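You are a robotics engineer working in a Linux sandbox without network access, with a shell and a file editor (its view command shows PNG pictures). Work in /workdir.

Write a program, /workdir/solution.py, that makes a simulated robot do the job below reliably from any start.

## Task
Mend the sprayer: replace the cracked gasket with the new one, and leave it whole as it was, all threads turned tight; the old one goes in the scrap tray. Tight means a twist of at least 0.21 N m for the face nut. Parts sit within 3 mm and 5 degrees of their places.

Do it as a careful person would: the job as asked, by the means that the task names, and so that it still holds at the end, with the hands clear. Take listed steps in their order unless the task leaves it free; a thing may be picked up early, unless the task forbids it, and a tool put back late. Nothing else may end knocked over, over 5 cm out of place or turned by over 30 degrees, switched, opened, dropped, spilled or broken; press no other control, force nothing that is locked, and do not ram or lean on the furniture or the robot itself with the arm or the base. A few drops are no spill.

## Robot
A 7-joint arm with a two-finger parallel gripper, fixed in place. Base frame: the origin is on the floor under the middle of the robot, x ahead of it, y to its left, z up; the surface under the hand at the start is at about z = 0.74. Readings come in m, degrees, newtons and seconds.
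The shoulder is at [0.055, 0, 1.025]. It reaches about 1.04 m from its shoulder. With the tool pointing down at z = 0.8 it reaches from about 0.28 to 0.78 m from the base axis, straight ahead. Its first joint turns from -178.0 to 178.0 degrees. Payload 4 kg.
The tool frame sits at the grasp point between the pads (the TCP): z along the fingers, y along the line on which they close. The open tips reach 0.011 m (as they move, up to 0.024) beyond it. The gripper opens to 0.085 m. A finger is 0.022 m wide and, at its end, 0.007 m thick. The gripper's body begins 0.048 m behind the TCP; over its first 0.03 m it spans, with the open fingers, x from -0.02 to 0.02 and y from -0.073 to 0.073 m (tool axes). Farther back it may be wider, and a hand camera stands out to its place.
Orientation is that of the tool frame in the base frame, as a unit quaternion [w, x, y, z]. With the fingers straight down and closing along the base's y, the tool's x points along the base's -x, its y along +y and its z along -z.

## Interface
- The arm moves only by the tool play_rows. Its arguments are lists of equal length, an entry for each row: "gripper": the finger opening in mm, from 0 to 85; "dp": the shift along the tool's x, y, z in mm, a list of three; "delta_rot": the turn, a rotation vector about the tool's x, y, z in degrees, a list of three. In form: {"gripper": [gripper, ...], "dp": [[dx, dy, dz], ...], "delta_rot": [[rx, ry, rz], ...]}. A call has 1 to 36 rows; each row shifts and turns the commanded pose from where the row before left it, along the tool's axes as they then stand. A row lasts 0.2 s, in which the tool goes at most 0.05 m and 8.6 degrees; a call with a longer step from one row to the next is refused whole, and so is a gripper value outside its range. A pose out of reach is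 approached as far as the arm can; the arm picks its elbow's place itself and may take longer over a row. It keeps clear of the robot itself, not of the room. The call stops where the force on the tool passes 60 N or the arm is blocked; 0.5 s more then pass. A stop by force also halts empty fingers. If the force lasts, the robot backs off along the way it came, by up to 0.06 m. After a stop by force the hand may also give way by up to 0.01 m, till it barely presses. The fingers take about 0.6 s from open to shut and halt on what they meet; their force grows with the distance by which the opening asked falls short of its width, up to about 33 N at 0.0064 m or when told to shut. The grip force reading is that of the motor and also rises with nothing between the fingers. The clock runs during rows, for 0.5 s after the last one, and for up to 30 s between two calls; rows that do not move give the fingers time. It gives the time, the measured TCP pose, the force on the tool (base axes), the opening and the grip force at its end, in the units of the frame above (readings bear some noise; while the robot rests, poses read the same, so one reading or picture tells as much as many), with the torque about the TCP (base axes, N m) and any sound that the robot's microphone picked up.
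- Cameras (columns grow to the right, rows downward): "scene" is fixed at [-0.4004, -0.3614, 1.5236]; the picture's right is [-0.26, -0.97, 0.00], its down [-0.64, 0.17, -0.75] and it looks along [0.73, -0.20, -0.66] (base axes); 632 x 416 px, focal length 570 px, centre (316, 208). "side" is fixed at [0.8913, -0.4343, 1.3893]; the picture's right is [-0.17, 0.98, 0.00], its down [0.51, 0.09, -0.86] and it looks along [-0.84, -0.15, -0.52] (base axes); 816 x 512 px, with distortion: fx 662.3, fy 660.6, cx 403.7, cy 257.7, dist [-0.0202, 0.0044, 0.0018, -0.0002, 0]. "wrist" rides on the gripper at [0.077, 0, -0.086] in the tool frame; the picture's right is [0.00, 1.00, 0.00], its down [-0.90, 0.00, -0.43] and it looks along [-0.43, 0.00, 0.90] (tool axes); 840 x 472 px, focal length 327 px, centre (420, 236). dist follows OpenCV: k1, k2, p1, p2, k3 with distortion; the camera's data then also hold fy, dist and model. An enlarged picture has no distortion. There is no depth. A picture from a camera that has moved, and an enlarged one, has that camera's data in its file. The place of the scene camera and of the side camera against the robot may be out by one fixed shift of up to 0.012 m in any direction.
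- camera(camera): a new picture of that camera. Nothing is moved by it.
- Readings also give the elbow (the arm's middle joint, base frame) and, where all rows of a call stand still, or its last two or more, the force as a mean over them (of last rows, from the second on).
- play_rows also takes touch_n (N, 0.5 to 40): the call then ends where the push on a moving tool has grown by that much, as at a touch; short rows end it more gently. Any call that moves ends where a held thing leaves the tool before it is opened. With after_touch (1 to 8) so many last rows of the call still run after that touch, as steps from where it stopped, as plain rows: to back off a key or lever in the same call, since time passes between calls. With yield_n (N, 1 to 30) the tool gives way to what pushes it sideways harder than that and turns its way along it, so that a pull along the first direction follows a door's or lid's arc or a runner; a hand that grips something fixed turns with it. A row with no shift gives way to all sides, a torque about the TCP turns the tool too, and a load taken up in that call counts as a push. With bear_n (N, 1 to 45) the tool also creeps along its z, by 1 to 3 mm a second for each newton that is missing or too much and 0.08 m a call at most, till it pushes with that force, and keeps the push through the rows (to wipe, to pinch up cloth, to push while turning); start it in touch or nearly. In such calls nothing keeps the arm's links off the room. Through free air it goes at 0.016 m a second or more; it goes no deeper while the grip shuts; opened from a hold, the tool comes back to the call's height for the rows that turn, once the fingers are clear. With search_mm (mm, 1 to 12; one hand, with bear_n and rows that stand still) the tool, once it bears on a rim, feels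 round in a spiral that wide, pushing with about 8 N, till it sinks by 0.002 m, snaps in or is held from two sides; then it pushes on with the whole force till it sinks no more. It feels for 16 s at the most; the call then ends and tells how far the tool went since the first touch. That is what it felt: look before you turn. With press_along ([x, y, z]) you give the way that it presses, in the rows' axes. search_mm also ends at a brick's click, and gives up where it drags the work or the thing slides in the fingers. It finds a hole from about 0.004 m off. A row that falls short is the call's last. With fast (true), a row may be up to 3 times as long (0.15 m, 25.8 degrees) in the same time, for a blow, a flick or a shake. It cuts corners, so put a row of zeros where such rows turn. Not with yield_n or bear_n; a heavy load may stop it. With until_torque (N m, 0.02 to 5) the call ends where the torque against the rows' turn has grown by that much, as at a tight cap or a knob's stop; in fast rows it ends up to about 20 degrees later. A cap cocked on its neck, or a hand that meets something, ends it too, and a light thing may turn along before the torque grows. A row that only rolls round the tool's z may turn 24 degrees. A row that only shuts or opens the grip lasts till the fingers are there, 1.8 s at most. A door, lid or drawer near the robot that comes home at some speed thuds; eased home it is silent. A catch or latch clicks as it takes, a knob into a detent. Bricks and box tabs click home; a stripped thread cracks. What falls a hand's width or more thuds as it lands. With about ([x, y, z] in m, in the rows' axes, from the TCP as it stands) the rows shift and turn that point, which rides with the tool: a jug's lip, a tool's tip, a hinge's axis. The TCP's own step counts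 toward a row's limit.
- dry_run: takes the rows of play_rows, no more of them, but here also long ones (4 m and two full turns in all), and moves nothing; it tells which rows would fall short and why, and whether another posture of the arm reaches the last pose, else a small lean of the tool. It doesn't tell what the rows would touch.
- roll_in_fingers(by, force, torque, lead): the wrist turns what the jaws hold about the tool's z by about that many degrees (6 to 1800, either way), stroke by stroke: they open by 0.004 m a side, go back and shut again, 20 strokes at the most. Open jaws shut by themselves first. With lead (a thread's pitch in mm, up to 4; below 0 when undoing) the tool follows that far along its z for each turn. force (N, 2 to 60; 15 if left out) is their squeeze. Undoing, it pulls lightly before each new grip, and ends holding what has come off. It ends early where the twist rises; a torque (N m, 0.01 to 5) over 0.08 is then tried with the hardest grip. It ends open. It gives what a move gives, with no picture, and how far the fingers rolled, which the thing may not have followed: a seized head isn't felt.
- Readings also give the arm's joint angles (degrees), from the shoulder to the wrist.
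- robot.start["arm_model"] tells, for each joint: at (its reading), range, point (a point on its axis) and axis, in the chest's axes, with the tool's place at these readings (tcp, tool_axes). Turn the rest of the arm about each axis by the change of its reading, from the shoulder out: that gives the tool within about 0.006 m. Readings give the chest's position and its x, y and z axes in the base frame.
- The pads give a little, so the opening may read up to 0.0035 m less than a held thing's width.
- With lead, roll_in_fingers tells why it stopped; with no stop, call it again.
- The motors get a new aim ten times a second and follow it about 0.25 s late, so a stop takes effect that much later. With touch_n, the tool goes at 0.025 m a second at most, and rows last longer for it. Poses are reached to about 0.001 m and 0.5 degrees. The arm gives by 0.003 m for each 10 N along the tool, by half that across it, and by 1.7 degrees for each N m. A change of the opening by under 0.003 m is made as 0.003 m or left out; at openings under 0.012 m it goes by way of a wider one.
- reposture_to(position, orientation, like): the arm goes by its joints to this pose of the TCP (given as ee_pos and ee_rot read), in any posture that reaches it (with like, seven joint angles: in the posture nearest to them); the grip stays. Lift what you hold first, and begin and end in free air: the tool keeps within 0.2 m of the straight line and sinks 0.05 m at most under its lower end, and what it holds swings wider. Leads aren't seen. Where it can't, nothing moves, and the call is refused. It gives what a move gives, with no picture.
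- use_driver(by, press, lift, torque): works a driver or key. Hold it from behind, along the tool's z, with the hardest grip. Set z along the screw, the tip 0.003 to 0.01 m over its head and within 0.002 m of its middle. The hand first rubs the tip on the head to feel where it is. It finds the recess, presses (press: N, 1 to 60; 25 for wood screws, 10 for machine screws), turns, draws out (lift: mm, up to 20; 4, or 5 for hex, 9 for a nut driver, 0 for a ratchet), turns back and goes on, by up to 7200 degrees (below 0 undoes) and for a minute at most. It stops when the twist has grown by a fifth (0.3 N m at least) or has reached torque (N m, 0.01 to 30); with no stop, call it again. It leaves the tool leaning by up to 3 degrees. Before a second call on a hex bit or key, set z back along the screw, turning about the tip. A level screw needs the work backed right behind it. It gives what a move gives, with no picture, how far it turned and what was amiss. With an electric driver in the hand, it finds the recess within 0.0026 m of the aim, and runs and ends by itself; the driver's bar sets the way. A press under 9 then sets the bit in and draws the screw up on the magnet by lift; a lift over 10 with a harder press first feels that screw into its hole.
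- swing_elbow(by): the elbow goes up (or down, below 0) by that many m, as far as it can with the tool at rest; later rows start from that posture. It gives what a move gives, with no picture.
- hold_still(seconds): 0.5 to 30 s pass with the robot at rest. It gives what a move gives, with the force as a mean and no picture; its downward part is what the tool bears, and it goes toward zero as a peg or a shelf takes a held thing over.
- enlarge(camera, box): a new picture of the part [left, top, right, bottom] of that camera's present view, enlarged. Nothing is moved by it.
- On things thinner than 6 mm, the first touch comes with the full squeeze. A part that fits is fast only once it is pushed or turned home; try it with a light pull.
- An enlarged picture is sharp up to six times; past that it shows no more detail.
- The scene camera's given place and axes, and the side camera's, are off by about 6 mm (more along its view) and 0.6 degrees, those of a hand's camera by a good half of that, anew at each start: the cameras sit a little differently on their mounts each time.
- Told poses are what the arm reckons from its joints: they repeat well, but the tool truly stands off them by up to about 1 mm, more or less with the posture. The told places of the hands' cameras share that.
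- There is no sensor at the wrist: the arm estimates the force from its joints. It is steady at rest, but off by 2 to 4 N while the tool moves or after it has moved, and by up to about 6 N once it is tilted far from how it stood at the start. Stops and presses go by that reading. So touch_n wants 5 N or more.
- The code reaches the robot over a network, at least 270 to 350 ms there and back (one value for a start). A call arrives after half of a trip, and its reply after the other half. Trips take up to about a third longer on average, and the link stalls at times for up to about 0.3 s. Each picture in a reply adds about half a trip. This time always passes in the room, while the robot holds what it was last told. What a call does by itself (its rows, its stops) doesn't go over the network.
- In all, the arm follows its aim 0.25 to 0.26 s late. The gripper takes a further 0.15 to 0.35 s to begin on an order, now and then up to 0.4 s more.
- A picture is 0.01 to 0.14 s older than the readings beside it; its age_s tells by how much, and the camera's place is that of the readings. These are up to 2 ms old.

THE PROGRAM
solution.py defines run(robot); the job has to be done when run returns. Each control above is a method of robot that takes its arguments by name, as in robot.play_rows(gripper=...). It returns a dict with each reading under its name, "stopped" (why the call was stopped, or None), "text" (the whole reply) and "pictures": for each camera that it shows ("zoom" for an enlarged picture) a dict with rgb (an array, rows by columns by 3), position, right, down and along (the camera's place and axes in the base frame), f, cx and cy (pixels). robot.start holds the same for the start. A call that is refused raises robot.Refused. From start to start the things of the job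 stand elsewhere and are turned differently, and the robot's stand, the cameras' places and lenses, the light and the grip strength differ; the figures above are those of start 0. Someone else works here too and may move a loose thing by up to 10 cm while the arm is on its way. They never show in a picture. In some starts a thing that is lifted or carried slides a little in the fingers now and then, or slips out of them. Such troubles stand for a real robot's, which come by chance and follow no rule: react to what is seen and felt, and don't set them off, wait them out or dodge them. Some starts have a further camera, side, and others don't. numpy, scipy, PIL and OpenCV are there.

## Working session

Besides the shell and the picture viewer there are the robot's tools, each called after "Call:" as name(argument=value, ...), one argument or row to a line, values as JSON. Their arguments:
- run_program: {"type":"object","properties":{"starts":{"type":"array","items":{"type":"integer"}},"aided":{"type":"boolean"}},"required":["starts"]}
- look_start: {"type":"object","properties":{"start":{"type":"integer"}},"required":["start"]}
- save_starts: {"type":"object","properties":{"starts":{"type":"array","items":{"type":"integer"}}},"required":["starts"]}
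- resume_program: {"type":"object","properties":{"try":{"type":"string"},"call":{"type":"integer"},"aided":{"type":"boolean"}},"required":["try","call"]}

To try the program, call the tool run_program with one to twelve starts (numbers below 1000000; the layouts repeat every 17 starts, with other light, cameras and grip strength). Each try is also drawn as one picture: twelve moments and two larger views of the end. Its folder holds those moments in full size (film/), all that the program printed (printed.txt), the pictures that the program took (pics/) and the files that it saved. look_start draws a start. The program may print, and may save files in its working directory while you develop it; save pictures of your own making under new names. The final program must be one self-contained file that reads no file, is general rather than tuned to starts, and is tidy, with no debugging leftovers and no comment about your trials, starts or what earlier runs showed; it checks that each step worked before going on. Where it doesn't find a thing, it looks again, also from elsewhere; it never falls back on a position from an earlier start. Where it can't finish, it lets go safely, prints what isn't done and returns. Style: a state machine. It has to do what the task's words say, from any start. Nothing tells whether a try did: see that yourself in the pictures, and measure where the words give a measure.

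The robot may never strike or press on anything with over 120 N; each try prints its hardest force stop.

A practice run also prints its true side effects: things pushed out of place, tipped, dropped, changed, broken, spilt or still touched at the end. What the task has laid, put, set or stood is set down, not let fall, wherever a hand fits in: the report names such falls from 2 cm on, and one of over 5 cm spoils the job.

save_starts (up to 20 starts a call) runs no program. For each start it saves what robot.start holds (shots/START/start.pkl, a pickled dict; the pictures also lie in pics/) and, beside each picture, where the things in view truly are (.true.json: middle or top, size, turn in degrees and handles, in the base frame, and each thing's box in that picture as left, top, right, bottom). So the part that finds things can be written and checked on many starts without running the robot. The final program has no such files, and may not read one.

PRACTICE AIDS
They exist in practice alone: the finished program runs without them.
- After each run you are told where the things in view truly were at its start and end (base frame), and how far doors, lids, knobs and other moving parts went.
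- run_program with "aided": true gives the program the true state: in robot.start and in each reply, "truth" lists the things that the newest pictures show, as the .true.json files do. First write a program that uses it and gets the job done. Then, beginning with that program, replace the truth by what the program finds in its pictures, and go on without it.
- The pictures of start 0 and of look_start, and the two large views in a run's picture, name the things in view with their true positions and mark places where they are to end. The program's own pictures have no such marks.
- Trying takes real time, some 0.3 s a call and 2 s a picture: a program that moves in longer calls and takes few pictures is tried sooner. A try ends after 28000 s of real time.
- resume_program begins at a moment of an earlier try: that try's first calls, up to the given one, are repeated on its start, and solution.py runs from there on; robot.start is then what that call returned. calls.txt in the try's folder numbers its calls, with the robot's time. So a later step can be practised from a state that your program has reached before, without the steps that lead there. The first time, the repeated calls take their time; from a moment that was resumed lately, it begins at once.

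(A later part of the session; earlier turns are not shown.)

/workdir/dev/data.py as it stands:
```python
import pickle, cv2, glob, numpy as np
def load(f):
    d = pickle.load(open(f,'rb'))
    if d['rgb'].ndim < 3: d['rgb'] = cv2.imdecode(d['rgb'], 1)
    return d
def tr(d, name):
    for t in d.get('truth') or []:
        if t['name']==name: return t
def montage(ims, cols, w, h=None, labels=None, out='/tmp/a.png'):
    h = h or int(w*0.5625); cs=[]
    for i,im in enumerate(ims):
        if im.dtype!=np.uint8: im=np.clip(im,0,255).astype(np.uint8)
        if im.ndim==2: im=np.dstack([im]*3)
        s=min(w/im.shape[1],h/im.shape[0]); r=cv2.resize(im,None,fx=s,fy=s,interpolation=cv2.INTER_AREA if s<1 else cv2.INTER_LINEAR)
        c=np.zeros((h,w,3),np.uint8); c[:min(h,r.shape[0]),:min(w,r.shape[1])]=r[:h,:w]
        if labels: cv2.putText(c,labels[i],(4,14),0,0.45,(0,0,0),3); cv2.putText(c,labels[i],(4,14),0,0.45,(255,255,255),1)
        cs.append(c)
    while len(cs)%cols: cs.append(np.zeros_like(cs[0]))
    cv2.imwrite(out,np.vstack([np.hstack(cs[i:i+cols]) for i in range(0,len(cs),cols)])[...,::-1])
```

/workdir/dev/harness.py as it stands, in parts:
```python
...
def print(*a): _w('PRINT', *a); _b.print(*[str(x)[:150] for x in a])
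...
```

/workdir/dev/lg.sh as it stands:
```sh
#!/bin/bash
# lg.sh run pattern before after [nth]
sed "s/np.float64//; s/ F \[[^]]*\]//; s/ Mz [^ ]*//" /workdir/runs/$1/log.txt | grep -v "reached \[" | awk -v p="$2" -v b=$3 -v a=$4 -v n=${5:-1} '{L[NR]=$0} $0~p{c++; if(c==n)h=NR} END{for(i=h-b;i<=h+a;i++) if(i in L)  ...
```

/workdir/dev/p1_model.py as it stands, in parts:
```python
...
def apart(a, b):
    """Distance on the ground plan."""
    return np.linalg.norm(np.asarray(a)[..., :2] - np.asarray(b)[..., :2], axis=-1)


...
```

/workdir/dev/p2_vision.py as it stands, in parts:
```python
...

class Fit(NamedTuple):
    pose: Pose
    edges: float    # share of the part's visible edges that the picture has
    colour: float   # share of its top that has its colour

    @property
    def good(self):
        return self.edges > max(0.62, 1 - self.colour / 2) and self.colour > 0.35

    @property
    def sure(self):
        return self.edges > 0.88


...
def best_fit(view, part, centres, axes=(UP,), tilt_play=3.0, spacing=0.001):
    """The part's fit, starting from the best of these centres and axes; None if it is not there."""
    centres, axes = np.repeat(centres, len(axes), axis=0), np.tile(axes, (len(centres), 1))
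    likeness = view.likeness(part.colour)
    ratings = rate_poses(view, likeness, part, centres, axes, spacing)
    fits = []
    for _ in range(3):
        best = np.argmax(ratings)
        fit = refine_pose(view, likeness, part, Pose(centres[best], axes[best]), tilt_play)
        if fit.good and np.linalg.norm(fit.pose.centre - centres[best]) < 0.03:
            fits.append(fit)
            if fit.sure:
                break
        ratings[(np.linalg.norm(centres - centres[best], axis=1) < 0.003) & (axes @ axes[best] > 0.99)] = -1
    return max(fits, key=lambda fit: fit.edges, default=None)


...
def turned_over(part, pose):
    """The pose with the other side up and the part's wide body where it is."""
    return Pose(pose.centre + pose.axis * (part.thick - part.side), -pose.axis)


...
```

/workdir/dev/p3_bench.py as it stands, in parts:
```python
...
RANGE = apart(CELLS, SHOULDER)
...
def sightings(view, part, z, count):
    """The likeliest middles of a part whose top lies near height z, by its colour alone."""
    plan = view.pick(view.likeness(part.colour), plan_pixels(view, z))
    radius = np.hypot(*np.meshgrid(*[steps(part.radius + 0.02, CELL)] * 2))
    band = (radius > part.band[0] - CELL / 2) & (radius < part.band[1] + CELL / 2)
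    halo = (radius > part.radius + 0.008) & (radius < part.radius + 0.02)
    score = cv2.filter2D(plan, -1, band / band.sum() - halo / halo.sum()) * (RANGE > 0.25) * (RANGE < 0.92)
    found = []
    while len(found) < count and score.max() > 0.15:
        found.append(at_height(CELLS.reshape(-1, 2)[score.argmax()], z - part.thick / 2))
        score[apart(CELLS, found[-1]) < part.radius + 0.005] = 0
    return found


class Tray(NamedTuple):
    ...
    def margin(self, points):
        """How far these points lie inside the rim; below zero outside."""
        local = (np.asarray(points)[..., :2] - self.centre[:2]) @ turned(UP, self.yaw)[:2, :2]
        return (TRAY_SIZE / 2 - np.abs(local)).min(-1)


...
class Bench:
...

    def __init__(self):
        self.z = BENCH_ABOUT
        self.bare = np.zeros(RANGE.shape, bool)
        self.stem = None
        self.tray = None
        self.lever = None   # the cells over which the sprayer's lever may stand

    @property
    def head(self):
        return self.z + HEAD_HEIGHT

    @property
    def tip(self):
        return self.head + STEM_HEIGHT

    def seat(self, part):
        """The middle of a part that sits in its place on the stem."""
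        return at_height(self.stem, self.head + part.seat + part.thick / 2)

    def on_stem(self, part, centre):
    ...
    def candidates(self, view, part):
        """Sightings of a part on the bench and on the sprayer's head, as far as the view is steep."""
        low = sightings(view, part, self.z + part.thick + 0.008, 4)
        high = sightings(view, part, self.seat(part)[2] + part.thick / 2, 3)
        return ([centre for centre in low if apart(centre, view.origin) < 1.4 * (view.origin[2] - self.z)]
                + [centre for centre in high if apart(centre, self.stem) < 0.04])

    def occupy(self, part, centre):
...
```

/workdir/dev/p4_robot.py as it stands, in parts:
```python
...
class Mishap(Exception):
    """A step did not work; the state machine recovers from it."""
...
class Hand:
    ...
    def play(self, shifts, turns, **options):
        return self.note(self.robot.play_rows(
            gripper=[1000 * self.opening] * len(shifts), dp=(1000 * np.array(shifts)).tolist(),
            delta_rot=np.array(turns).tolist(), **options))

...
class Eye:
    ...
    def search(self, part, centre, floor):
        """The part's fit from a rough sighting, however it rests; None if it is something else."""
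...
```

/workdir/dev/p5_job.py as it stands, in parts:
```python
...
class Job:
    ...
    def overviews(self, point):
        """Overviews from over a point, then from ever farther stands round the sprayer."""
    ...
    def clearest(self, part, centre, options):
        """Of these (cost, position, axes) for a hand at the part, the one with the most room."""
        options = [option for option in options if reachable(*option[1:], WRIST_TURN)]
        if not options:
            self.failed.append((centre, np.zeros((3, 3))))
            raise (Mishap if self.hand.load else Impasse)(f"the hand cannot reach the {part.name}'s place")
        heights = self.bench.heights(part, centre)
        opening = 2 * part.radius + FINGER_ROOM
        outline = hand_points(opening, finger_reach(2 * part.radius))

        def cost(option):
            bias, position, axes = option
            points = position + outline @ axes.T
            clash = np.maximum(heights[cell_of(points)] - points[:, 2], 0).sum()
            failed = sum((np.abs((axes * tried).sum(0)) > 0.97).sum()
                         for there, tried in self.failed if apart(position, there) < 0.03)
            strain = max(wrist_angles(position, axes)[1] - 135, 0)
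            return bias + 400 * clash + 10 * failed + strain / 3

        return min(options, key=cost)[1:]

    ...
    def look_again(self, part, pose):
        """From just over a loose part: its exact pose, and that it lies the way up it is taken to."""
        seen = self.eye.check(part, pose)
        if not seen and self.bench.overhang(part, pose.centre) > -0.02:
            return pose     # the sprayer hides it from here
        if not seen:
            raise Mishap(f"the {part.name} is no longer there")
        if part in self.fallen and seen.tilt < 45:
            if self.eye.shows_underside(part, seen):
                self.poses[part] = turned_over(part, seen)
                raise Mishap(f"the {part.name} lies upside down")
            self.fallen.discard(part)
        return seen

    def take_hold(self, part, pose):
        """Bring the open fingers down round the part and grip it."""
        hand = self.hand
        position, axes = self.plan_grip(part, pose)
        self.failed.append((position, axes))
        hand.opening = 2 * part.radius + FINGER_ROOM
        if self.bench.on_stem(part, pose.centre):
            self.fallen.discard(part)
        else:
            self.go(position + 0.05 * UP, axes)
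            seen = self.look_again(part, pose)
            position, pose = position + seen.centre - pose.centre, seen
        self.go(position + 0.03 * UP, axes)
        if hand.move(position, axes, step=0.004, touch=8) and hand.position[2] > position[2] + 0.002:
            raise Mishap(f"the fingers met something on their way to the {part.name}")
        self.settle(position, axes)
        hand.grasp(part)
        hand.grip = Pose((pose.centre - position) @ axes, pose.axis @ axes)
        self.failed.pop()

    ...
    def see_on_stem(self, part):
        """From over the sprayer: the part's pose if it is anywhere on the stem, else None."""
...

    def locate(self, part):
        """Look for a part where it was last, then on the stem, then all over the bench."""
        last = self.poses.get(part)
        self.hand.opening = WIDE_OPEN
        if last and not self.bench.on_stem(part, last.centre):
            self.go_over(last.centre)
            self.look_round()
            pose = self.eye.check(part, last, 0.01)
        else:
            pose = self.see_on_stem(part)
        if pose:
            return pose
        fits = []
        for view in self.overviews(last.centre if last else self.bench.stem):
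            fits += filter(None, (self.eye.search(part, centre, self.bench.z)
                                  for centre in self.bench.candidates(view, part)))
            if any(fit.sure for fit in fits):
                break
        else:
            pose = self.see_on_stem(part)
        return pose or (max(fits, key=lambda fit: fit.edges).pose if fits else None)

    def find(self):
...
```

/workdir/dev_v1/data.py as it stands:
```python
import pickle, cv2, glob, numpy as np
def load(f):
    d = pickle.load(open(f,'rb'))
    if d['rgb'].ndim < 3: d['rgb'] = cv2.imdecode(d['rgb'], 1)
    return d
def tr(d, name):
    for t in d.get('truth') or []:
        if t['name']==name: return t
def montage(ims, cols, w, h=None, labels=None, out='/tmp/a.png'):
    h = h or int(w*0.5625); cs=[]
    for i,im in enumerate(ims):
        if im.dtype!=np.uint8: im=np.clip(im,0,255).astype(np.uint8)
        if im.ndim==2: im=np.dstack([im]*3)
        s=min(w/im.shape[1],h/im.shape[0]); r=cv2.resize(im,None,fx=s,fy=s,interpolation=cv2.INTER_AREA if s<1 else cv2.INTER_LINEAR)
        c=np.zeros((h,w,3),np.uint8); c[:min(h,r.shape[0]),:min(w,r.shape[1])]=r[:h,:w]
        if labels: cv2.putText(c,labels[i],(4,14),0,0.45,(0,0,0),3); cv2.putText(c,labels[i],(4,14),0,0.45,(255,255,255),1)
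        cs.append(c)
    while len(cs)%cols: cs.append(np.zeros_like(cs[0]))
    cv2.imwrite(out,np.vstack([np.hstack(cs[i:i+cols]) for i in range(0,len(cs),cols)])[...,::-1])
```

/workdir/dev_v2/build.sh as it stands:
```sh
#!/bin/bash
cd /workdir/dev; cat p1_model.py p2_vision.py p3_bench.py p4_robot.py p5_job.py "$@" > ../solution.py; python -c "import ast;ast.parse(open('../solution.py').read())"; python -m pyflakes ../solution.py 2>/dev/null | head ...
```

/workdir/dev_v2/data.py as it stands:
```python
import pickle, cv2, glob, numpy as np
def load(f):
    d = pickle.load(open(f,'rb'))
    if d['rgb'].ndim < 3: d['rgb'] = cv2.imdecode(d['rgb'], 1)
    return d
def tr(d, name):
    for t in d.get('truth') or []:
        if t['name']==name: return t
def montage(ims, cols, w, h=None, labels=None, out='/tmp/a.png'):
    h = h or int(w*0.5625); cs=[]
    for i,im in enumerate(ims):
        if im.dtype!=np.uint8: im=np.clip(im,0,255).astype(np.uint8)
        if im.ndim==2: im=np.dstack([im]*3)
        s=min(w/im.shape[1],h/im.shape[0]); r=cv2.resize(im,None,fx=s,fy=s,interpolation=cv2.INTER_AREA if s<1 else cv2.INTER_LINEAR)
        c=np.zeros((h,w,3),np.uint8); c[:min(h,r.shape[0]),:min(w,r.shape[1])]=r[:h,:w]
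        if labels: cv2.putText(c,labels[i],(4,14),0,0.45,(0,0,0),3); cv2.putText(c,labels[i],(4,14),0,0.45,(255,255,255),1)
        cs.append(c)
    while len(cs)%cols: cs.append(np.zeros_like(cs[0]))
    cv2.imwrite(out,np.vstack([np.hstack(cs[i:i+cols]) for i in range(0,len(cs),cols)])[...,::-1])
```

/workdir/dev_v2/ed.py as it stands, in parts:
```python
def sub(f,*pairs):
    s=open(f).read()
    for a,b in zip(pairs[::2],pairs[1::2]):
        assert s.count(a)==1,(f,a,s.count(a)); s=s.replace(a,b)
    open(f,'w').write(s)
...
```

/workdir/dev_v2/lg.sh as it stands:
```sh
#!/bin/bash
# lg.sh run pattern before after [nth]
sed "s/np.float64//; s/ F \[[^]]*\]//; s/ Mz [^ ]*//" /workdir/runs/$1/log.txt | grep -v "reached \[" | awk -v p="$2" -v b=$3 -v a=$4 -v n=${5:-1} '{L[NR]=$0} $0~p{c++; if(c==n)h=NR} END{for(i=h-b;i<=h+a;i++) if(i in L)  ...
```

```bash
cd /workdir/dev && python - <<'E'
from data import *
L=[('61',305),('61',303),('61',343),('68',107),('68',98),('68',49),('72',315),('72',357),('72',351)]
montage([load(f'/workdir/runs/036_start{r}/v{n:03d}.pkl')['rgb'] for r,n in L],3,560,labels=[f'{r} {n}' for r,n in L])
E
W=150 ./lg.sh 036_start61 "FIT: the face nut slipped" 0 400 | grep -E "fit face nut.*seat" | head -8;  W=150 ./lg.sh 036_start68 "PARK: the face nut slipped" 0 400 | awk '/enlarge/{n=$1} /fit face/{ if (match($0,/err \[[^]]*\]/)) { s=substr($0,RSTART+5,RLENGTH-6); split(s,a,","); if (a[1]^2+a[2]^2<150) print n, $0} }' | cut -c1-110
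```

```text
fit face nut NONE e0.54 c0.63 t7.8 [318.7, -613.9, 885.1] err [30.7, 17.1, 0.1] tt 90  seat [20.4, 1.6, 7.5] 0.4s
fit face nut NONE e0.48 c0.68 t18.8 [312.9, -619.8, 880.0] err [24.9, 11.2, -5.0] tt 90  seat [14.6, -4.3, 2.4] 0.9s
fit face nut NONE e0.62 c0.97 t87.9 [275.7, -615.4, 766.2] err [-12.3, 15.6, -118.8] tt 90  seat [-22.5, 0.1, -111.4] 0.9s
fit face nut NONE e0.33 c0.61 t1.0 [279.2, -631.8, 857.9] err [-8.8, -0.8, -27.1] tt 90  seat [-19.0, -16.3, -19.8] 0.5s
fit face nut NONE e0.41 c0.61 t36.3 [283.8, -630.5, 878.7] err [-4.2, 0.5, -6.3] tt 90  seat [-14.4, -15.0, 1.1] 0.9s
fit face nut NONE e0.35 c0.55 t3.1 [282.4, -622.8, 867.9] err [-5.6, 8.2, -17.1] tt 90  seat [-15.9, -7.3, -9.7] 0.5s
fit face nut NONE e0.38 c0.60 t27.0 [278.9, -619.5, 854.5] err [-9.1, 11.5, -30.5] tt 90  seat [-19.3, -4.0, -23.1] 0.8s
fit face nut NONE e0.39 c0.73 t27.5 [284.1, -628.4, 870.1] err [-3.9, 2.6, -14.9] tt 90  seat [-14.2, -12.9, -7.5] 0.8s
#58 fit face nut NONE e0.51 c0.74 t6.9 [304.2, -565.1, 760.7] err [11.2, 3.9, 7.7] tt 153   0.5s
#58 fit face nut ok e0.78 c0.87 t27.5 [292.8, -570.3, 747.4] err [-0.2, -1.3, -5.6] tt 153   0.7s
#64 fit face nut NONE e0.49 c0.76 t7.3 [286.1, -573.7, 756.3] err [-6.9, -4.7, 3.3] tt 153   0.4s
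#64 fit face nut NONE e0.52 c0.73 t18.1 [293.8, -568.8, 743.9] err [0.8, 0.2, -9.1] tt 153   0.9s
#77 fit face nut NONE e0.57 c0.91 t12.7 [295.0, -564.8, 749.8] err [2.0, 4.2, -3.2] tt 153   0.4s
#77 fit face nut ok e0.74 c0.91 t27.2 [294.0, -569.3, 748.8] err [1.0, -0.3, -4.2] tt 153   0.7s
#83 fit face nut NONE e0.47 c0.80 t4.4 [284.3, -566.2, 762.9] err [-8.7, 2.8, 9.9] tt 153   0.5s
#83 fit face nut ok e0.79 c0.90 t27.1 [294.9, -570.0, 747.5] err [1.9, -1.0, -5.5] tt 153   0.8s
#88 fit face nut ok e0.74 c1.00 t26.8 [293.7, -568.8, 749.3] err [0.7, 0.2, -3.7] tt 153   0.5s
#98 fit face nut ok e0.79 c0.73 t27.3 [293.8, -571.3, 749.1] err [0.8, -2.3, -3.9] tt 153   0.3s
#122 fit face nut NONE e0.42 c0.74 t3.9 [303.1, -565.0, 757.0] err [10.1, 4.0, 4.0] tt 153   0.5s
#122 fit face nut ok e0.78 c0.88 t27.4 [293.0, -570.1, 747.7] err [0.0, -1.1, -5.3] tt 153   0.7s
#128 fit face nut NONE e0.56 c0.72 t5.8 [284.4, -574.3, 758.9] err [-8.6, -5.3, 5.9] tt 153   0.5s
#128 fit face nut NONE e0.49 c0.69 t13.5 [289.1, -572.9, 753.2] err [-3.9, -3.9, 0.2] tt 153   0.8s
#141 fit face nut ok e0.79 c0.91 t27.1 [294.2, -569.4, 749.2] err [1.2, -0.4, -3.8] tt 153   0.4s
#147 fit face nut NONE e0.49 c0.79 t0.5 [282.4, -566.6, 767.1] err [-10.6, 2.4, 14.1] tt 153   0.5s
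#147 fit face nut ok e0.79 c0.90 t27.0 [294.6, -570.2, 748.3] err [1.6, -1.2, -4.7] tt 153   0.7s
#152 fit face nut NONE e0.50 c0.92 t12.2 [298.8, -558.3, 764.4] err [5.8, 10.7, 11.4] tt 153   0.5s
#152 fit face nut ok e0.79 c1.00 t27.3 [293.9, -568.5, 749.0] err [0.9, 0.5, -4.0] tt 153   0.8s
```

View /tmp/a.png

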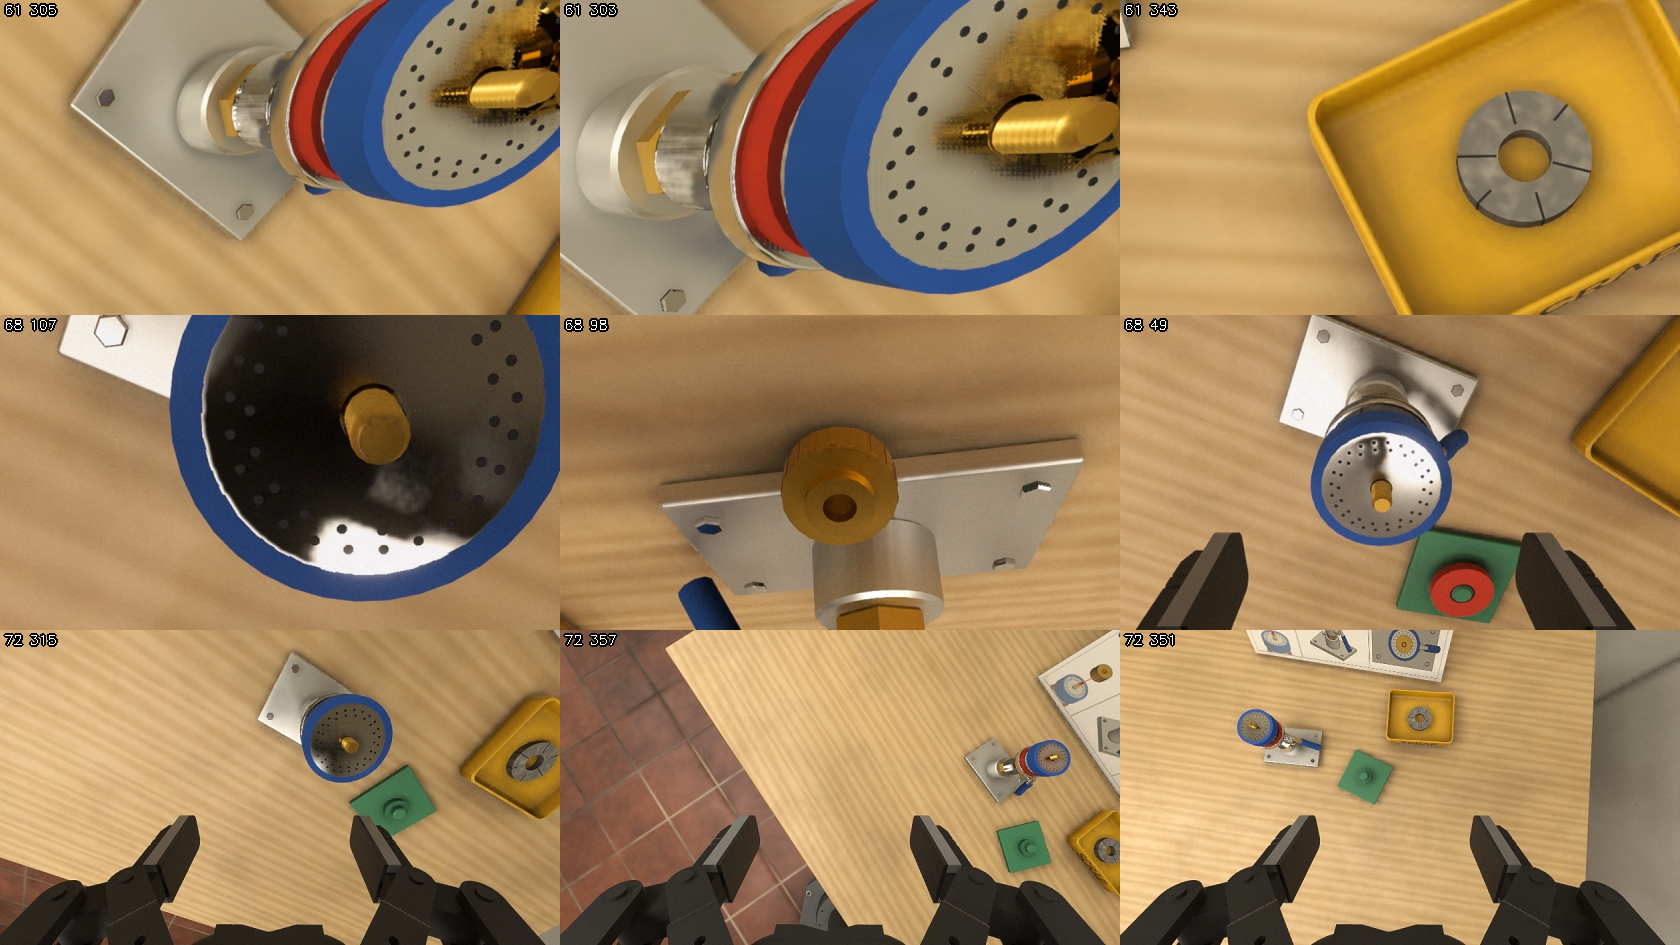

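```bash
cd /workdir/dev && grep -rl "dropped" ../runs/*/*.txt | head; for s in 65; do grep PRINT ../runs/036_start$s/log.txt | cut -c1-110 | sed 's/PRINT //' | awk '{t=$1; $1=""; if($0!=p){printf "%s%s;", t, $0}; p=$0} END{print ""}'; done; python - <<'E'
from data import *
import glob
p=None
for f in sorted(glob.glob('/workdir/runs/036_start65/v*.pkl')):
    d=pickle.load(open(f,'rb')); t=tr(d,'scrap tray')
    if t and t['centre']!=p: p=t['centre']; print(f[-7:-4],p)
E
```

```text
../runs/027_start21/log.txt
../runs/027_start22/log.txt
../runs/027_start23/log.txt
../runs/027_start24/log.txt
../runs/027_start25/log.txt
../runs/027_start26/log.txt
../runs/027_start27/log.txt
../runs/027_start28/log.txt
300.9 DROP out 51;302.9 PARK: the spray face slipped out of the fingers;326.2 marks 0.12 tt 180;326.2 PICK: the spray face lies upside down;455.6 DROP out 73;457.8 PARK: the flow disc slipped out of the fingers;492.1 rival;511.8 marks 0.32 tt 0;560.1 DROP out 56;562.1 SCRAP: the cracked gasket slipped out of the fingers;591.6 PICK: the fingers did not close on the cracked gasket;673.1 DROP back 17;676.3 FIT: the new gasket slipped out of the fingers;785.3 marks 0.60 tt 0;844.4 DROP back 31;847.2 FIT: the face nut slipped out of the fingers;986.0 PICK: the face nut is no longer there;1134.8 PICK: the fingers met something on their way to the face nut;1479.0 PICK: the face nut is no longer there;1630.1 PICK: the fingers did not close on the face nut;1769.4 marks 0.43 tt 175;1769.4 PICK: the face nut lies upside down;1892.2 marks 0.00 tt 0;2171.4 TIGHTEN: the nut bears 0.70 N m;2185.2 Done: the sprayer is mended.;
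002 [0.049, -0.699, 0.752]
201 [0.049, -0.701, 0.752]
218 [0.046, -0.703, 0.752]
244 [0.046, -0.702, 0.752]
489 [0.048, -0.708, 0.752]
778 [0.051, -0.716, 0.752]
```

```bash
cd /workdir/dev && W=130 ./lg.sh 036_start65 "FIT: the face nut slipped" 0 1400 | awk '/enlarge/{n=$1} /^fit face.* ok/{print n, $0} /PRINT|STATE pick/{print}' | cut -c1-105 | head -50; python - <<'E'
from data import *
import glob
fs=[f for f in sorted(glob.glob('/workdir/runs/036_start65/v*.pkl')) if 330<int(f[-7:-4])<800]
p=None
for f in fs:
    d=pickle.load(open(f,'rb')); t=tr(d,'face nut')
    if t and t['centre']!=p: p=t['centre']; print(f[-7:-4],p,t.get('tilt'))
E
```

```text
PRINT FIT: the face nut slipped out of the fingers
#366 fit face nut ok e0.67 c0.95 t91.0 [106.7, -671.2, 754.2] err [-145.3, 18.8, 0.2] tt 90   1.0s
#367 fit face nut ok e0.85 c0.73 t88.4 [46.2, -650.9, 770.1] err [-205.8, 39.1, 16.1] tt 90   0.8s
#377 fit face nut ok e0.75 c0.91 t90.2 [244.8, -689.9, 750.9] err [-7.2, 0.1, -3.1] tt 90   0.7s
#386 fit face nut ok e0.64 c0.98 t88.2 [28.3, -733.3, 723.6] err [-223.7, -43.3, -30.4] tt 90   0.8s
#387 fit face nut ok e0.78 c0.88 t92.0 [79.1, -641.0, 742.4] err [-172.9, 49.0, -11.6] tt 90   0.8s
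#397 fit face nut ok e0.74 c0.78 t89.8 [247.2, -690.2, 752.3] err [-4.8, -0.2, -1.7] tt 90   0.8s
#407 fit face nut ok e0.73 c0.93 t90.5 [245.3, -689.7, 750.2] err [-6.7, 0.3, -3.8] tt 90   0.8s
STATE pick face nut
PRINT PICK: the face nut is no longer there
#440 fit face nut ok e0.77 c0.92 t90.3 [244.7, -689.8, 750.8] err [-7.3, 0.2, -3.2] tt 90   0.7s
#449 fit face nut ok e0.79 c0.97 t92.1 [70.1, -643.8, 756.3] err [-181.9, 46.2, 2.3] tt 90   0.8s
#450 fit face nut ok e0.80 c0.99 t92.1 [-6.7, -673.7, 783.9] err [-258.7, 16.3, 29.9] tt 90   0.7s
#461 fit face nut ok e0.76 c0.77 t89.8 [247.3, -690.5, 751.8] err [-4.7, -0.5, -2.2] tt 90   0.8s
#470 fit face nut ok e0.72 c0.92 t90.4 [245.3, -689.9, 749.7] err [-6.7, 0.1, -4.3] tt 90   0.7s
STATE pick face nut
#480 fit face nut ok e0.70 c0.94 t95.5 [66.2, -639.2, 765.5] err [-185.8, 50.8, 11.5] tt 90   0.3s
PRINT PICK: the fingers met something on their way to the face nut
#502 fit face nut ok e0.82 c0.84 t90.0 [247.0, -690.2, 751.7] err [-5.0, -0.2, -2.3] tt 90   0.8s
#505 fit face nut ok e0.76 c0.91 t90.3 [244.8, -690.1, 751.2] err [-7.2, -0.1, -2.8] tt 90   0.7s
#513 fit face nut ok e0.80 c0.98 t92.5 [70.6, -650.5, 753.7] err [-181.4, 39.5, -0.3] tt 90   0.8s
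#514 fit face nut ok e0.82 c0.98 t92.5 [-8.2, -682.0, 733.1] err [-260.2, 8.0, -20.9] tt 90   0.8s
#523 fit face nut ok e0.71 c0.69 t96.3 [68.2, -643.6, 762.9] err [-183.8, 46.4, 8.9] tt 90   0.9s
#532 fit face nut ok e0.70 c0.89 t90.3 [245.6, -689.2, 750.4] err [-6.4, 0.8, -3.6] tt 90   0.8s
STATE pick face nut
#542 fit face nut ok e0.87 c0.56 t90.4 [246.5, -690.2, 752.9] err [-5.5, -0.2, -1.1] tt 90   0.3s
PRINT PICK: the fingers met something on their way to the face nut
#552 fit face nut ok e0.93 c0.82 t89.2 [247.5, -690.2, 754.9] err [-4.5, -0.2, 0.9] tt 90   0.2s
STATE pick face nut
#556 fit face nut ok e0.85 c0.70 t90.4 [246.7, -690.0, 753.1] err [-5.3, 0.0, -0.9] tt 90   0.3s
#575 fit face nut ok e0.77 c0.79 t3.5 [364.6, -419.1, 744.7] err [-1.4, 0.9, -4.3] tt 175   0.4s
#591 fit face nut ok e0.75 c0.63 t0.7 [367.4, -418.7, 740.6] err [1.4, 1.3, -8.4] tt 175   0.3s
#597 fit face nut ok e0.79 c0.51 t0.3 [365.4, -419.1, 743.2] err [-0.6, 0.9, -5.8] tt 175   0.3s
#603 fit face nut ok e0.81 c0.99 t92.7 [-3.3, -679.1, 758.7] err [-369.3, -259.1, 9.7] tt 175   0.9s
#604 fit face nut ok e0.79 c0.95 t92.7 [70.7, -649.8, 772.5] err [-295.3, -229.8, 23.5] tt 175   0.8s
#622 fit face nut ok e0.75 c1.00 t1.0 [365.6, -418.2, 742.9] err [-0.4, 1.8, -6.1] tt 175   0.4s
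STATE pick face nut
PRINT PICK: the face nut is no longer there
#644 fit face nut ok e0.71 c0.98 t89.1 [-0.5, -756.0, 769.6] err [-366.5, -336.0, 20.6] tt 175   0.9s
#664 fit face nut ok e0.80 c0.98 t92.4 [68.8, -650.6, 766.7] err [-297.2, -230.6, 17.7] tt 175   0.8s
#665 fit face nut ok e0.81 c0.98 t92.5 [-6.1, -681.1, 736.1] err [-372.1, -261.1, -12.9] tt 175   0.8s
#683 fit face nut ok e0.73 c1.00 t0.5 [365.4, -418.3, 742.0] err [-0.6, 1.7, -7.0] tt 175   0.4s
STATE pick face nut
#693 fit face nut ok e0.67 c0.93 t91.4 [69.1, -645.9, 763.4] err [-296.9, -225.9, 14.4] tt 175   0.4s
PRINT PICK: the fingers did not close on the face nut
#721 fit face nut ok e0.81 c0.50 t0.2 [365.7, -418.9, 743.2] err [-0.3, 1.1, -5.8] tt 175   0.3s
#731 fit face nut ok e0.81 c0.98 t93.6 [71.1, -661.2, 769.4] err [-294.9, -241.2, 20.4] tt 175   0.9s
#751 fit face nut ok e0.74 c1.00 t0.8 [365.5, -418.2, 742.6] err [-0.5, 1.8, -6.4] tt 175   0.3s
STATE pick face nut
#760 fit face nut ok e0.85 c0.93 t0.1 [365.1, -418.7, 742.5] err [-0.9, 1.3, -6.5] tt 175   0.2s
334 [0.278, -0.475, 0.747] 0
355 [0.278, -0.475, 0.773] 0
362 [0.252, -0.69, 0.754] 90
563 [0.249, -0.691, 0.774] 90
567 [0.361, -0.424, 0.899] 135
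571 [0.365, -0.421, 0.784] 176
778 [0.365, -0.42, 0.773] 180
782 [0.266, -0.378, 0.904] 145
786 [0.263, -0.372, 0.788] 90
790 [0.264, -0.375, 0.754] 90
```

```bash
cd /workdir/dev && python - <<'E'
import glob,re
tot={}
for f in sorted(glob.glob('/workdir/runs/0[23][0-9]_*/log.txt')):
    r=f.split('/')[3]
    if not (r[:3] in('029','030','031','033','034','036')): continue
    L=open(f).read().split('\n'); ev=[]; cur=None; drop=False
    for i,l in enumerate(L):
        if 'STATE carry' in l: cur=dict(t=float(l.split()[0]),part=l.split()[-1],asl=False,slip=None); ev.append(cur); drop=False
        if cur and re.search(r'#\d+ play.*, 96\d\.\d\] j7',l) and re.search(r'gap (2[6-9]|30|4[5-9]|5\d)\.\d [1-9]\d\.',l): cur['asl']=True
        if 'DROP' in l: drop=True
        if 'slipped' in l and cur and not drop and cur['slip'] is None:
            cur['slip']=round(float(l.split()[0])-cur['t']); 
            if re.search(r', 96\d\.\d\] j7',L[i-1]): cur['asl']=True
        if 'STATE find' in l or 'STATE next' in l: cur=None
    s=' '.join(('A' if e['asl'] else '.')+(('%s%d'%(e['part'][0],e['slip'])) if e['slip'] is not None else '') for e in ev)
    if any(e['slip'] is not None for e in ev): print(r,s)
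    k=any(e['slip'] is not None for e in ev)
    for e in ev: tot.setdefault((k,e['asl']),[0,0]); tot[k,e['asl']][0]+=1; tot[k,e['asl']][1]+=e['slip'] is not None
print(tot)
E
```

```text
029_start24 . A A A An7 . A A . . A A .
029_start27 . . . . . . . . . . . . A A .f3 . .
030_start21 . . . . . . . . . A Ad11 . . .
030_start24 . . . . . A A . . . . .g5
030_start30 . . . . . .g3 . . .f2 . A . . A A A .n2 .
031_start33 . .n4 An13 . . A A . A A . . . . . . .
031_start35 . . A . . . . . . .f2 . .n2 A A . .
031_start42 A . . . . . . . . . An7 .
033_start42 .n9 . . . . . . .f2 . .
033_start43 . . . . . . .d2 A A . . .
033_start44 .n3 A
033_start49 .n6 . . . . . . . . . . . .
034_start52 .n5
034_start54 . . . . . .d4 . . .
036_start62 . A . A .d7 . .
036_start63 . . Af13 A A . A Ad10 . . . . . A A . . .
036_start71 . . . . . . . . A . .n3 A A .
036_start72 . . Af3 A A . . . . . . An11
{(False, False): [412, 0], (False, True): [80, 0], (True, False): [170, 17], (True, True): [47, 8]}
```

```bash
cd /workdir/runs && for r in 036_start72 036_start63 031_start33 031_start42 029_start24 030_start21; do echo $r $(grep -B1 "STATE carry" $r/log.txt | grep -v "^--" | awk '/gap/{match($0,/gap [0-9.]+ [0-9.]+/); g=substr($0,RSTART+4,RLENGTH-4); gsub(" ","/",g)} /STATE/{printf "%s:%s ", $NF, g}'); done; cd ../dev; W=200 ./lg.sh 036_start72 "PARK: the spray face slipped" 3 22 2 | grep -E "fit|#86"; grep -n "#86" -A0 ../runs/036_start72/calls.txt; sed -n 84,88p ../runs/036_start72/calls.txt | cut -c1-200
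```

```text
036_start72 nut:27.5/40.5 face:57.6/40.9 face:57.2/40.4 face:56.1/41.1 face:56.1/40.7 disc:46.9/40.8 gasket:51.9/40.9 gasket:51.9/40.1 disc:46.9/41.0 face:56.1/40.5 nut:27.5/40.3 nut:29.9/41.2
036_start63 nut:27.7/39.6 face:57.1/39.7 face:57.1/39.6 face:56.1/39.6 face:57.1/40.2 disc:46.5/39.8 disc:46.9/40.3 disc:46.5/39.5 disc:45.9/39.4 gasket:51.2/39.3 gasket:52.1/40.0 gasket:48.8/8.3 disc:45.9/39.5 disc:46.5/39.9 disc:46.5/39.4 disc:46.5/40.1 face:57.8/39.7 nut:27.7/40.0
031_start33 nut:30.1/39.6 nut:29.5/39.7 nut:30.1/39.8 nut:27.6/39.8 face:57.3/39.1 face:56.7/39.8 face:57.3/39.1 disc:46.5/39.7 disc:46.8/39.9 disc:46.5/39.2 gasket:51.2/40.0 gasket:51.2/40.4 gasket:49.3/6.5 disc:46.8/39.5 face:56.7/39.6 nut:29.1/39.4 nut:29.1/39.5
031_start42 nut:29.7/43.1 face:57.3/43.9 face:56.4/41.9 disc:46.5/44.1 gasket:51.3/42.9 gasket:48.8/7.3 gasket:51.5/43.3 gasket:49.2/10.4 disc:46.5/43.6 face:56.4/43.9 nut:28.1/44.3 nut:29.7/44.1
029_start24 nut:30.0/38.8 nut:27.7/39.0 nut:27.7/39.1 nut:27.7/38.4 nut:27.7/38.4 nut:29.7/38.9 nut:28.1/38.6 nut:27.7/38.2 face:56.4/39.2 disc:45.5/39.4 disc:45.5/0.2 disc:45.2/38.2 gasket:50.5/7.2
030_start21 nut:29.9/43.3 face:57.6/44.2 disc:46.8/43.7 gasket:51.5/11.7 gasket:50.4/4.3 gasket:51.8/12.5 gasket:50.0/6.6 gasket:51.8/13.3 disc:46.8/43.7 disc:46.8/43.7 disc:46.4/43.0 disc:45.7/43.9 face:57.6/43.5 nut:29.9/43.8
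fit spray face ok e0.97 c0.97 t177.9 [591.2, -429.0, 771.2] err [0.2, 1.0, -0.8] tt 180 tool [-0.4, -0.2, 19.9]  0.2s
#86 play 8  [582.6, -421.2, 964.2] j7 -6.0 gap 2.0 0.2 stopped in row 8: the held thing left the tool; the commanded pose is now the measured one
fit spray face ok e1.00 c0.99 t179.7 [584.4, -433.1, 746.1] err [0.4, 0.9, -0.9] tt 180   0.2s
fit spray face ok e0.97 c0.99 t176.9 [584.9, -433.2, 746.4] err [0.9, 0.8, -0.6] tt 180   0.2s
84 357.7 s play_rows
85 358.1 s enlarge
86 361.1 s play_rows
87 363.2 s play_rows
88 364.2 s play_rows
```

```bash
cd /workdir && cat > solution.py <<'E'
def run(robot):
    robot.hold_still(seconds=1)
E
```

```text
(no output)
```

Call:
resume_program(
  try="036_start72",
  call=78,
)

```text
start 72: the program ran to its end; ended at 349 s after 1 calls; force stops 0; side effects: none; picture: runs/037_start72/film.png
truly, at the start (base frame, m): new gasket middle [0.186, -0.565, 0.76], turned 160.0 degrees; flow disc middle [0.35, -0.615, 0.852], turned -180.0 degrees; spray face middle [0.35, -0.615, 0.864], turned -180.0 degrees; face nut middle [0.35, -0.615, 0.878], turned -180.0 degrees; cracked gasket middle [0.35, -0.615, 0.844], turned -180.0 degrees; scrap top [0.081, -0.702, 0.744], turned -178.0 degrees
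truly, at the end (base frame, m):
```

Call:
resume_program(
  try="036_start72",
  call=87,
)

```text
start 72: the program ran to its end; ended at 365 s after 1 calls; force stops 0; side effects: none; picture: runs/038_start72/film.png
truly, at the start (base frame, m): new gasket middle [0.186, -0.565, 0.76], turned 160.0 degrees; flow disc middle [0.35, -0.615, 0.852], turned -180.0 degrees; spray face middle [0.35, -0.615, 0.864], turned -180.0 degrees; face nut middle [0.35, -0.615, 0.878], turned -180.0 degrees; cracked gasket middle [0.35, -0.615, 0.844], turned -180.0 degrees; scrap top [0.081, -0.702, 0.744], turned -178.0 degrees
truly, at the end (base frame, m): new gasket middle [0.186, -0.565, 0.76], turned 160.0 degrees; flow disc middle [0.349, -0.615, 0.852], turned 180.0 degrees; spray face middle [0.605, -0.401, 0.769], turned -25.0 degrees; face nut middle [0.388, -0.461, 0.747], turned -166.0 degrees; cracked gasket middle [0.349, -0.615, 0.844], turned 180.0 degrees; scrap top [0.081, -0.702, 0.744], turned -178.0 degrees
```

```bash
cd /workdir/dev && grep -E "STATE (pick|park|fit|scrap)|PRINT|TOUCH" -A0 ../runs/036_start72/log.txt | awk '/#/{n=$2; z=$0; match(z,/\[[^]]*\]/); printf "%s%s ", n, substr(z,RSTART,RLENGTH)} /STATE|PRINT/{$1=""; printf "\n%s: ", $0}' | sed -n 8,45p | cut -c1-140
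```

```text
 PRINT marks 0.00 tt 179: 
 PRINT PICK: the spray face lies upside down: 
 STATE pick spray face: 
 STATE park spray face: 
 PRINT PARK: the spray face slipped out of the fingers: 
 STATE pick spray face: 
 STATE park spray face: 
 STATE park spray face: #115[203.3, -418.8, 780.2] 
 STATE pick spray face: 
 STATE park spray face: #143[332.5, -358.4, 763.6] 
 STATE pick flow disc: 
 STATE park flow disc: #162[480.0, -523.4, 762.8] 
 STATE pick cracked gasket: 
 STATE scrap cracked gasket: #181[82.1, -702.7, 765.6] 
 STATE pick new gasket: 
 STATE fit new gasket: #210[350.2, -616.3, 862.7] 
 STATE pick flow disc: 
 STATE fit flow disc: 
 STATE pick spray face: 
 PRINT marks 0.63 tt 0: 
 STATE fit spray face: 
 STATE pick face nut: 
 STATE fit face nut: 
 PRINT DROP back 12: 
 PRINT FIT: the face nut slipped out of the fingers: 
 STATE pick face nut: 
 PRINT marks 0.00 tt 0: 
 STATE park face nut: 
 PRINT PARK: the face nut slipped out of the fingers: 
 STATE pick face nut: 
 PRINT PICK: the face nut is no longer there: 
 PRINT FIND: the face nut is nowhere to be seen: 
 PRINT Not done: the face nut is not fitted; the nut is not tightened.: 
```

Call:
resume_program(
  try="036_start72",
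  call=280,
)

```text
start 72: the program ran to its end; ended at 706 s after 1 calls; force stops 1, the hardest at 79 N; side effects: none; picture: runs/039_start72/film.png
truly, at the start (base frame, m): new gasket middle [0.186, -0.565, 0.76], turned 160.0 degrees; flow disc middle [0.35, -0.615, 0.852], turned -180.0 degrees; spray face middle [0.35, -0.615, 0.864], turned -180.0 degrees; face nut middle [0.35, -0.615, 0.878], turned -180.0 degrees; cracked gasket middle [0.35, -0.615, 0.844], turned -180.0 degrees; scrap top [0.081, -0.702, 0.744], turned -178.0 degrees
truly, at the end (base frame, m):
```

```bash
cd /workdir && cat > solution.py <<'E'
def run(robot):
    for _ in range(3): robot.hold_still(seconds=10)
    robot.camera(camera="scene")
E
```

```text
(no output)
```

Call:
resume_program(
  try="036_start72",
  call=87,
)

```text
start 72: the program ran to its end; ended at 396 s after 4 calls; force stops 0; side effects: none; picture: runs/040_start72/film.png
truly, at the start (base frame, m): new gasket middle [0.186, -0.565, 0.76], turned 160.0 degrees; flow disc middle [0.35, -0.615, 0.852], turned -180.0 degrees; spray face middle [0.35, -0.615, 0.864], turned -180.0 degrees; face nut middle [0.35, -0.615, 0.878], turned -180.0 degrees; cracked gasket middle [0.35, -0.615, 0.844], turned -180.0 degrees; scrap top [0.081, -0.702, 0.744], turned -178.0 degrees
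truly, at the end (base frame, m): new gasket middle [0.186, -0.565, 0.76], turned 160.0 degrees; flow disc middle [0.349, -0.615, 0.852], turned 180.0 degrees; spray face middle [0.605, -0.401, 0.769], turned -25.0 degrees; face nut middle [0.388, -0.461, 0.747], turned -166.0 degrees; cracked gasket middle [0.349, -0.615, 0.844], turned 180.0 degrees; scrap top [0.081, -0.702, 0.744], turned -178.0 degrees
```

Call:
resume_program(
  try="036_start72",
  call=310,
)

```text
start 72: the program ran to its end; ended at 791 s after 4 calls; force stops 0; side effects: none; picture: runs/041_start72/film.png
truly, at the start (base frame, m): new gasket middle [0.186, -0.565, 0.76], turned 160.0 degrees; flow disc middle [0.35, -0.615, 0.852], turned -180.0 degrees; spray face middle [0.35, -0.615, 0.864], turned -180.0 degrees; face nut middle [0.35, -0.615, 0.878], turned -180.0 degrees; cracked gasket middle [0.35, -0.615, 0.844], turned -180.0 degrees; scrap top [0.081, -0.702, 0.744], turned -178.0 degrees
truly, at the end (base frame, m):
```

```bash
cd /workdir/runs && for r in 036_start63 036_start71 036_start69 031_start33 031_start35 031_start42 030_start30 030_start21; do echo "$r: $(grep -E "PRINT.*(DROP|slipped)" $r/log.txt | awk '/DROP/{d="F"$5"-"; next} {printf "%s%s ", d, $6; d=""}')"; done; cat 036_start72/printed.txt | head; ls 031_start33 | grep -v pkl
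```

```text
036_start63: F41-face face F45-disc disc F13-gasket F21-disc 
036_start71: F14-disc F59-face nut 
036_start69: F60-face F12-disc F58-gasket F55-disc F27-nut 
031_start33: F120-nut nut nut F34-face F1-disc F55-gasket face 
031_start35: F25-face F20-disc F128-gasket face nut F30-nut 
031_start42: F9-face F186-gasket F48-gasket nut 
030_start30: F25-gasket gasket gasket face F33-face F36-nut nut nut 
030_start21: F13-gasket F24-gasket F55-disc disc 
Not done: the face nut is not fitted; the nut is not tightened.
calls.txt
film
film.png
log.txt
pics
printed.txt
solution.py
```

```bash
cd /workdir/dev && W=175 ./lg.sh 036_start72 "STATE fit spray face" 0 22; W=175 ./lg.sh 036_start72 "DROP back 12" 3 12
```

```text
STATE fit spray face
#252 play 6  [321.7, -365.4, 925.3] j7 4.8 gap 56.1 40.2 
#253 play 11  [349.5, -615.4, 924.5] j7 3.9 gap 56.1 41.5 
#254 play 1  [349.6, -614.5, 920.9] j7 3.7 gap 56.1 40.7 
#255 enlarge [300, 181, 522, 402]
fit spray face ok e0.97 c1.00 t0.4 [351.1, -614.1, 900.1] err [0.1, -0.1, -0.9] tt 0 tool [0.5, -0.3, 20.8] seat [0.7, 0.5, 36.8] 0.2s
#256 play 1  [349.3, -615.0, 916.2] j7 3.8 gap 56.1 41.1 
#257 enlarge [306, 175, 517, 387]
fit spray face ok e0.97 c1.00 t0.2 [350.4, -614.9, 895.7] err [0.4, 0.1, -0.3] tt 0 tool [0.5, -0.3, 20.8] seat [-0.0, -0.3, 32.4] 0.1s
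#258 play 12 {'touch_n': 6} [349.1, -614.9, 893.7] j7 4.2 gap 56.1 40.8 
#259 enlarge [288, 194, 534, 440]
#260 play 7 {'touch_n': 6} [349.6, -614.9, 884.7] j7 4.3 gap 56.1 40.6 
#261 play 3  [349.5, -614.8, 884.7] j7 4.2 gap 72.4 0.0 
STATE find spray face
#262 play 1  [349.6, -615.3, 921.2] j7 4.0 gap 85.1 0.1 
#263 enlarge [319, 150, 509, 341]
fit spray face ok e0.97 c0.99 t0.2 [350.3, -614.4, 863.2] err [0.3, 0.6, -0.8] tt 0  seat [-0.2, 0.1, -0.1] 0.1s
STATE next spray face
STATE find face nut
#264 play 1  [349.4, -615.0, 924.1] j7 3.9 gap 85.1 0.0 
#265 play 4  [388.7, -459.7, 924.8] j7 5.4 gap 85.1 0.0 
#266 camera 
#267 enlarge [364, 122, 465, 224]
fit face nut ok e0.99 c0.99 t0.2 [389.0, -459.9, 772.4] err [1.0, 0.1, -0.6] tt 0 tool [-0.1, -0.3, 19.7]  0.1s
STATE fit face nut
#276 play 6  [388.0, -460.6, 924.1] j7 5.8 gap 27.5 40.7 
PRINT DROP back 12
#277 play 10  [350.0, -615.2, 927.3] j7 4.0 gap 85.1 0.0 heard: thud
PRINT FIT: the face nut slipped out of the fingers
STATE recover face nut
#278 play 3  [350.0, -615.2, 927.4] j7 4.0 gap 85.1 0.1 
#279 play 1  [350.0, -615.2, 927.3] j7 4.0 gap 85.1 0.1 
#280 swin 0 {'by': 0.3} [350.0, -615.2, 927.4] j7 4.0 gap 85.1 0.1 out of reach, approached as far as the arm can: row 1
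STATE find face nut
#281 play 4  [387.9, -460.8, 924.4] j7 6.9 gap 85.1 0.0 
#282 camera 
#283 enlarge [365, 123, 467, 225]
fit face nut NONE e0.00 c0.24 t0.2 [399.3, -451.1, 751.2] err [26.3, 107.9, 4.2] tt 0   0.1s
#284 play 1  [388.9, -460.2, 924.6] j7 6.5 gap 85.1 0.1 
```

```bash
cd /workdir/dev && cat > e3.py <<'E'
from ed import *
sub('p2_vision.py',
'''    @property
    def sure(self):
        return self.edges > 0.88

''', '',
'''class Fit(NamedTuple):''', '''LIKELY, SURE = 0.62, 0.88   # shares of a part's edges that a picture must have


class Fit(NamedTuple):''',
"max(0.62, 1 - self.colour / 2)", "max(LIKELY, 1 - self.colour / 2)",
"            if fit.sure:\n", "            if fit.edges > SURE:\n")
sub('p3_bench.py',
"(RANGE > 0.25) * (RANGE < 0.92)", "(RANGE > 0.18) * (RANGE < 0.92)",
'''        """Sightings of a part on the bench and on the sprayer's head, as far as the view is steep."""
''','''        """Sightings of a part on the bench, where the view is steep, and on the stack; each with its floor."""
        top = self.head + part.seat
''',
'''        high = sightings(view, part, self.seat(part)[2] + part.thick / 2, 3)
        return ([centre for centre in low if apart(centre, view.origin) < 1.4 * (view.origin[2] - self.z)]
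                + [centre for centre in high if apart(centre, self.stem) < 0.04])
''','''        high = sightings(view, part, top + part.thick, 3)
        return ([(centre, self.z) for centre in low if apart(centre, view.origin) < 1.4 * (view.origin[2] - self.z)]
                + [(centre, top) for centre in high if apart(centre, self.stem) < 0.04])
''')
sub('p5_job.py',
'''            raise (Mishap if self.hand.load else Impasse)(f"the hand cannot reach the {part.name}'s place")''',
'''            raise Mishap(f"the hand cannot reach the {part.name}'s place")''',
'''        """From just over a loose part: its exact pose, and that it lies the way up it is taken to."""''',
'''        """From just over a loose part: its exact pose, and which way up it lies if it has fallen."""''',
'''                self.poses[part] = turned_over(part, seen)
                raise Mishap(f"the {part.name} lies upside down")
''','''                return turned_over(part, seen)
''',
'''            seen = self.look_again(part, pose)
''','''            seen = self.look_again(part, pose)
            if seen.axis @ pose.axis < 0:
                self.failed.pop()
                return self.take_hold(part, seen)
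''',
'''        fits = []
        for view in self.overviews(last.centre if last else self.bench.stem):
            fits += filter(None, (self.eye.search(part, centre, self.bench.z)
                                  for centre in self.bench.candidates(view, part)))
            if any(fit.sure for fit in fits):
                break
        else:
            pose = self.see_on_stem(part)
        return pose or (max(fits, key=lambda fit: fit.edges).pose if fits else None)
''','''        earlier, best = [], LIKELY
        for view in self.overviews(last.centre if last else self.bench.stem):
            fits = [self.eye.search(part, *candidate) for candidate in self.bench.candidates(view, part)]
            for fit in filter(None, fits):
                if self.trust(fit, earlier) > best:
                    best, pose = self.trust(fit, earlier), fit.pose
            if best > SURE:
                return pose
            earlier += filter(None, fits)
        return self.see_on_stem(part) or pose
''',
'''    def locate(self, part):''','''    def trust(self, fit, earlier):
        """How far a fit is believed: more if earlier views agree, less if the hand has failed there.

        The tray's wall looks much like a part on edge.
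        """
        centre, tray = fit.pose.centre, self.bench.tray
        agreeing = sum(np.linalg.norm(other.pose.centre - centre) < 0.007 for other in earlier)
        failures = sum(apart(centre, there) < 0.03 for there, _ in self.failed)
        wall = bool(fit.pose.on_edge and tray and abs(tray.margin(centre)) < 0.025)
        return fit.edges + 0.15 * min(agreeing, 2) - 0.1 * failures - 0.25 * wall

    def locate(self, part):''')
E
python e3.py && grep -n "sure" p*.py; ./build.sh harness.py drop.py
```

```text
p4_robot.py:202:        """Measure how the load sits in the fingers, where it may have slid; tells whether it was seen."""
1536 ../solution.py
```

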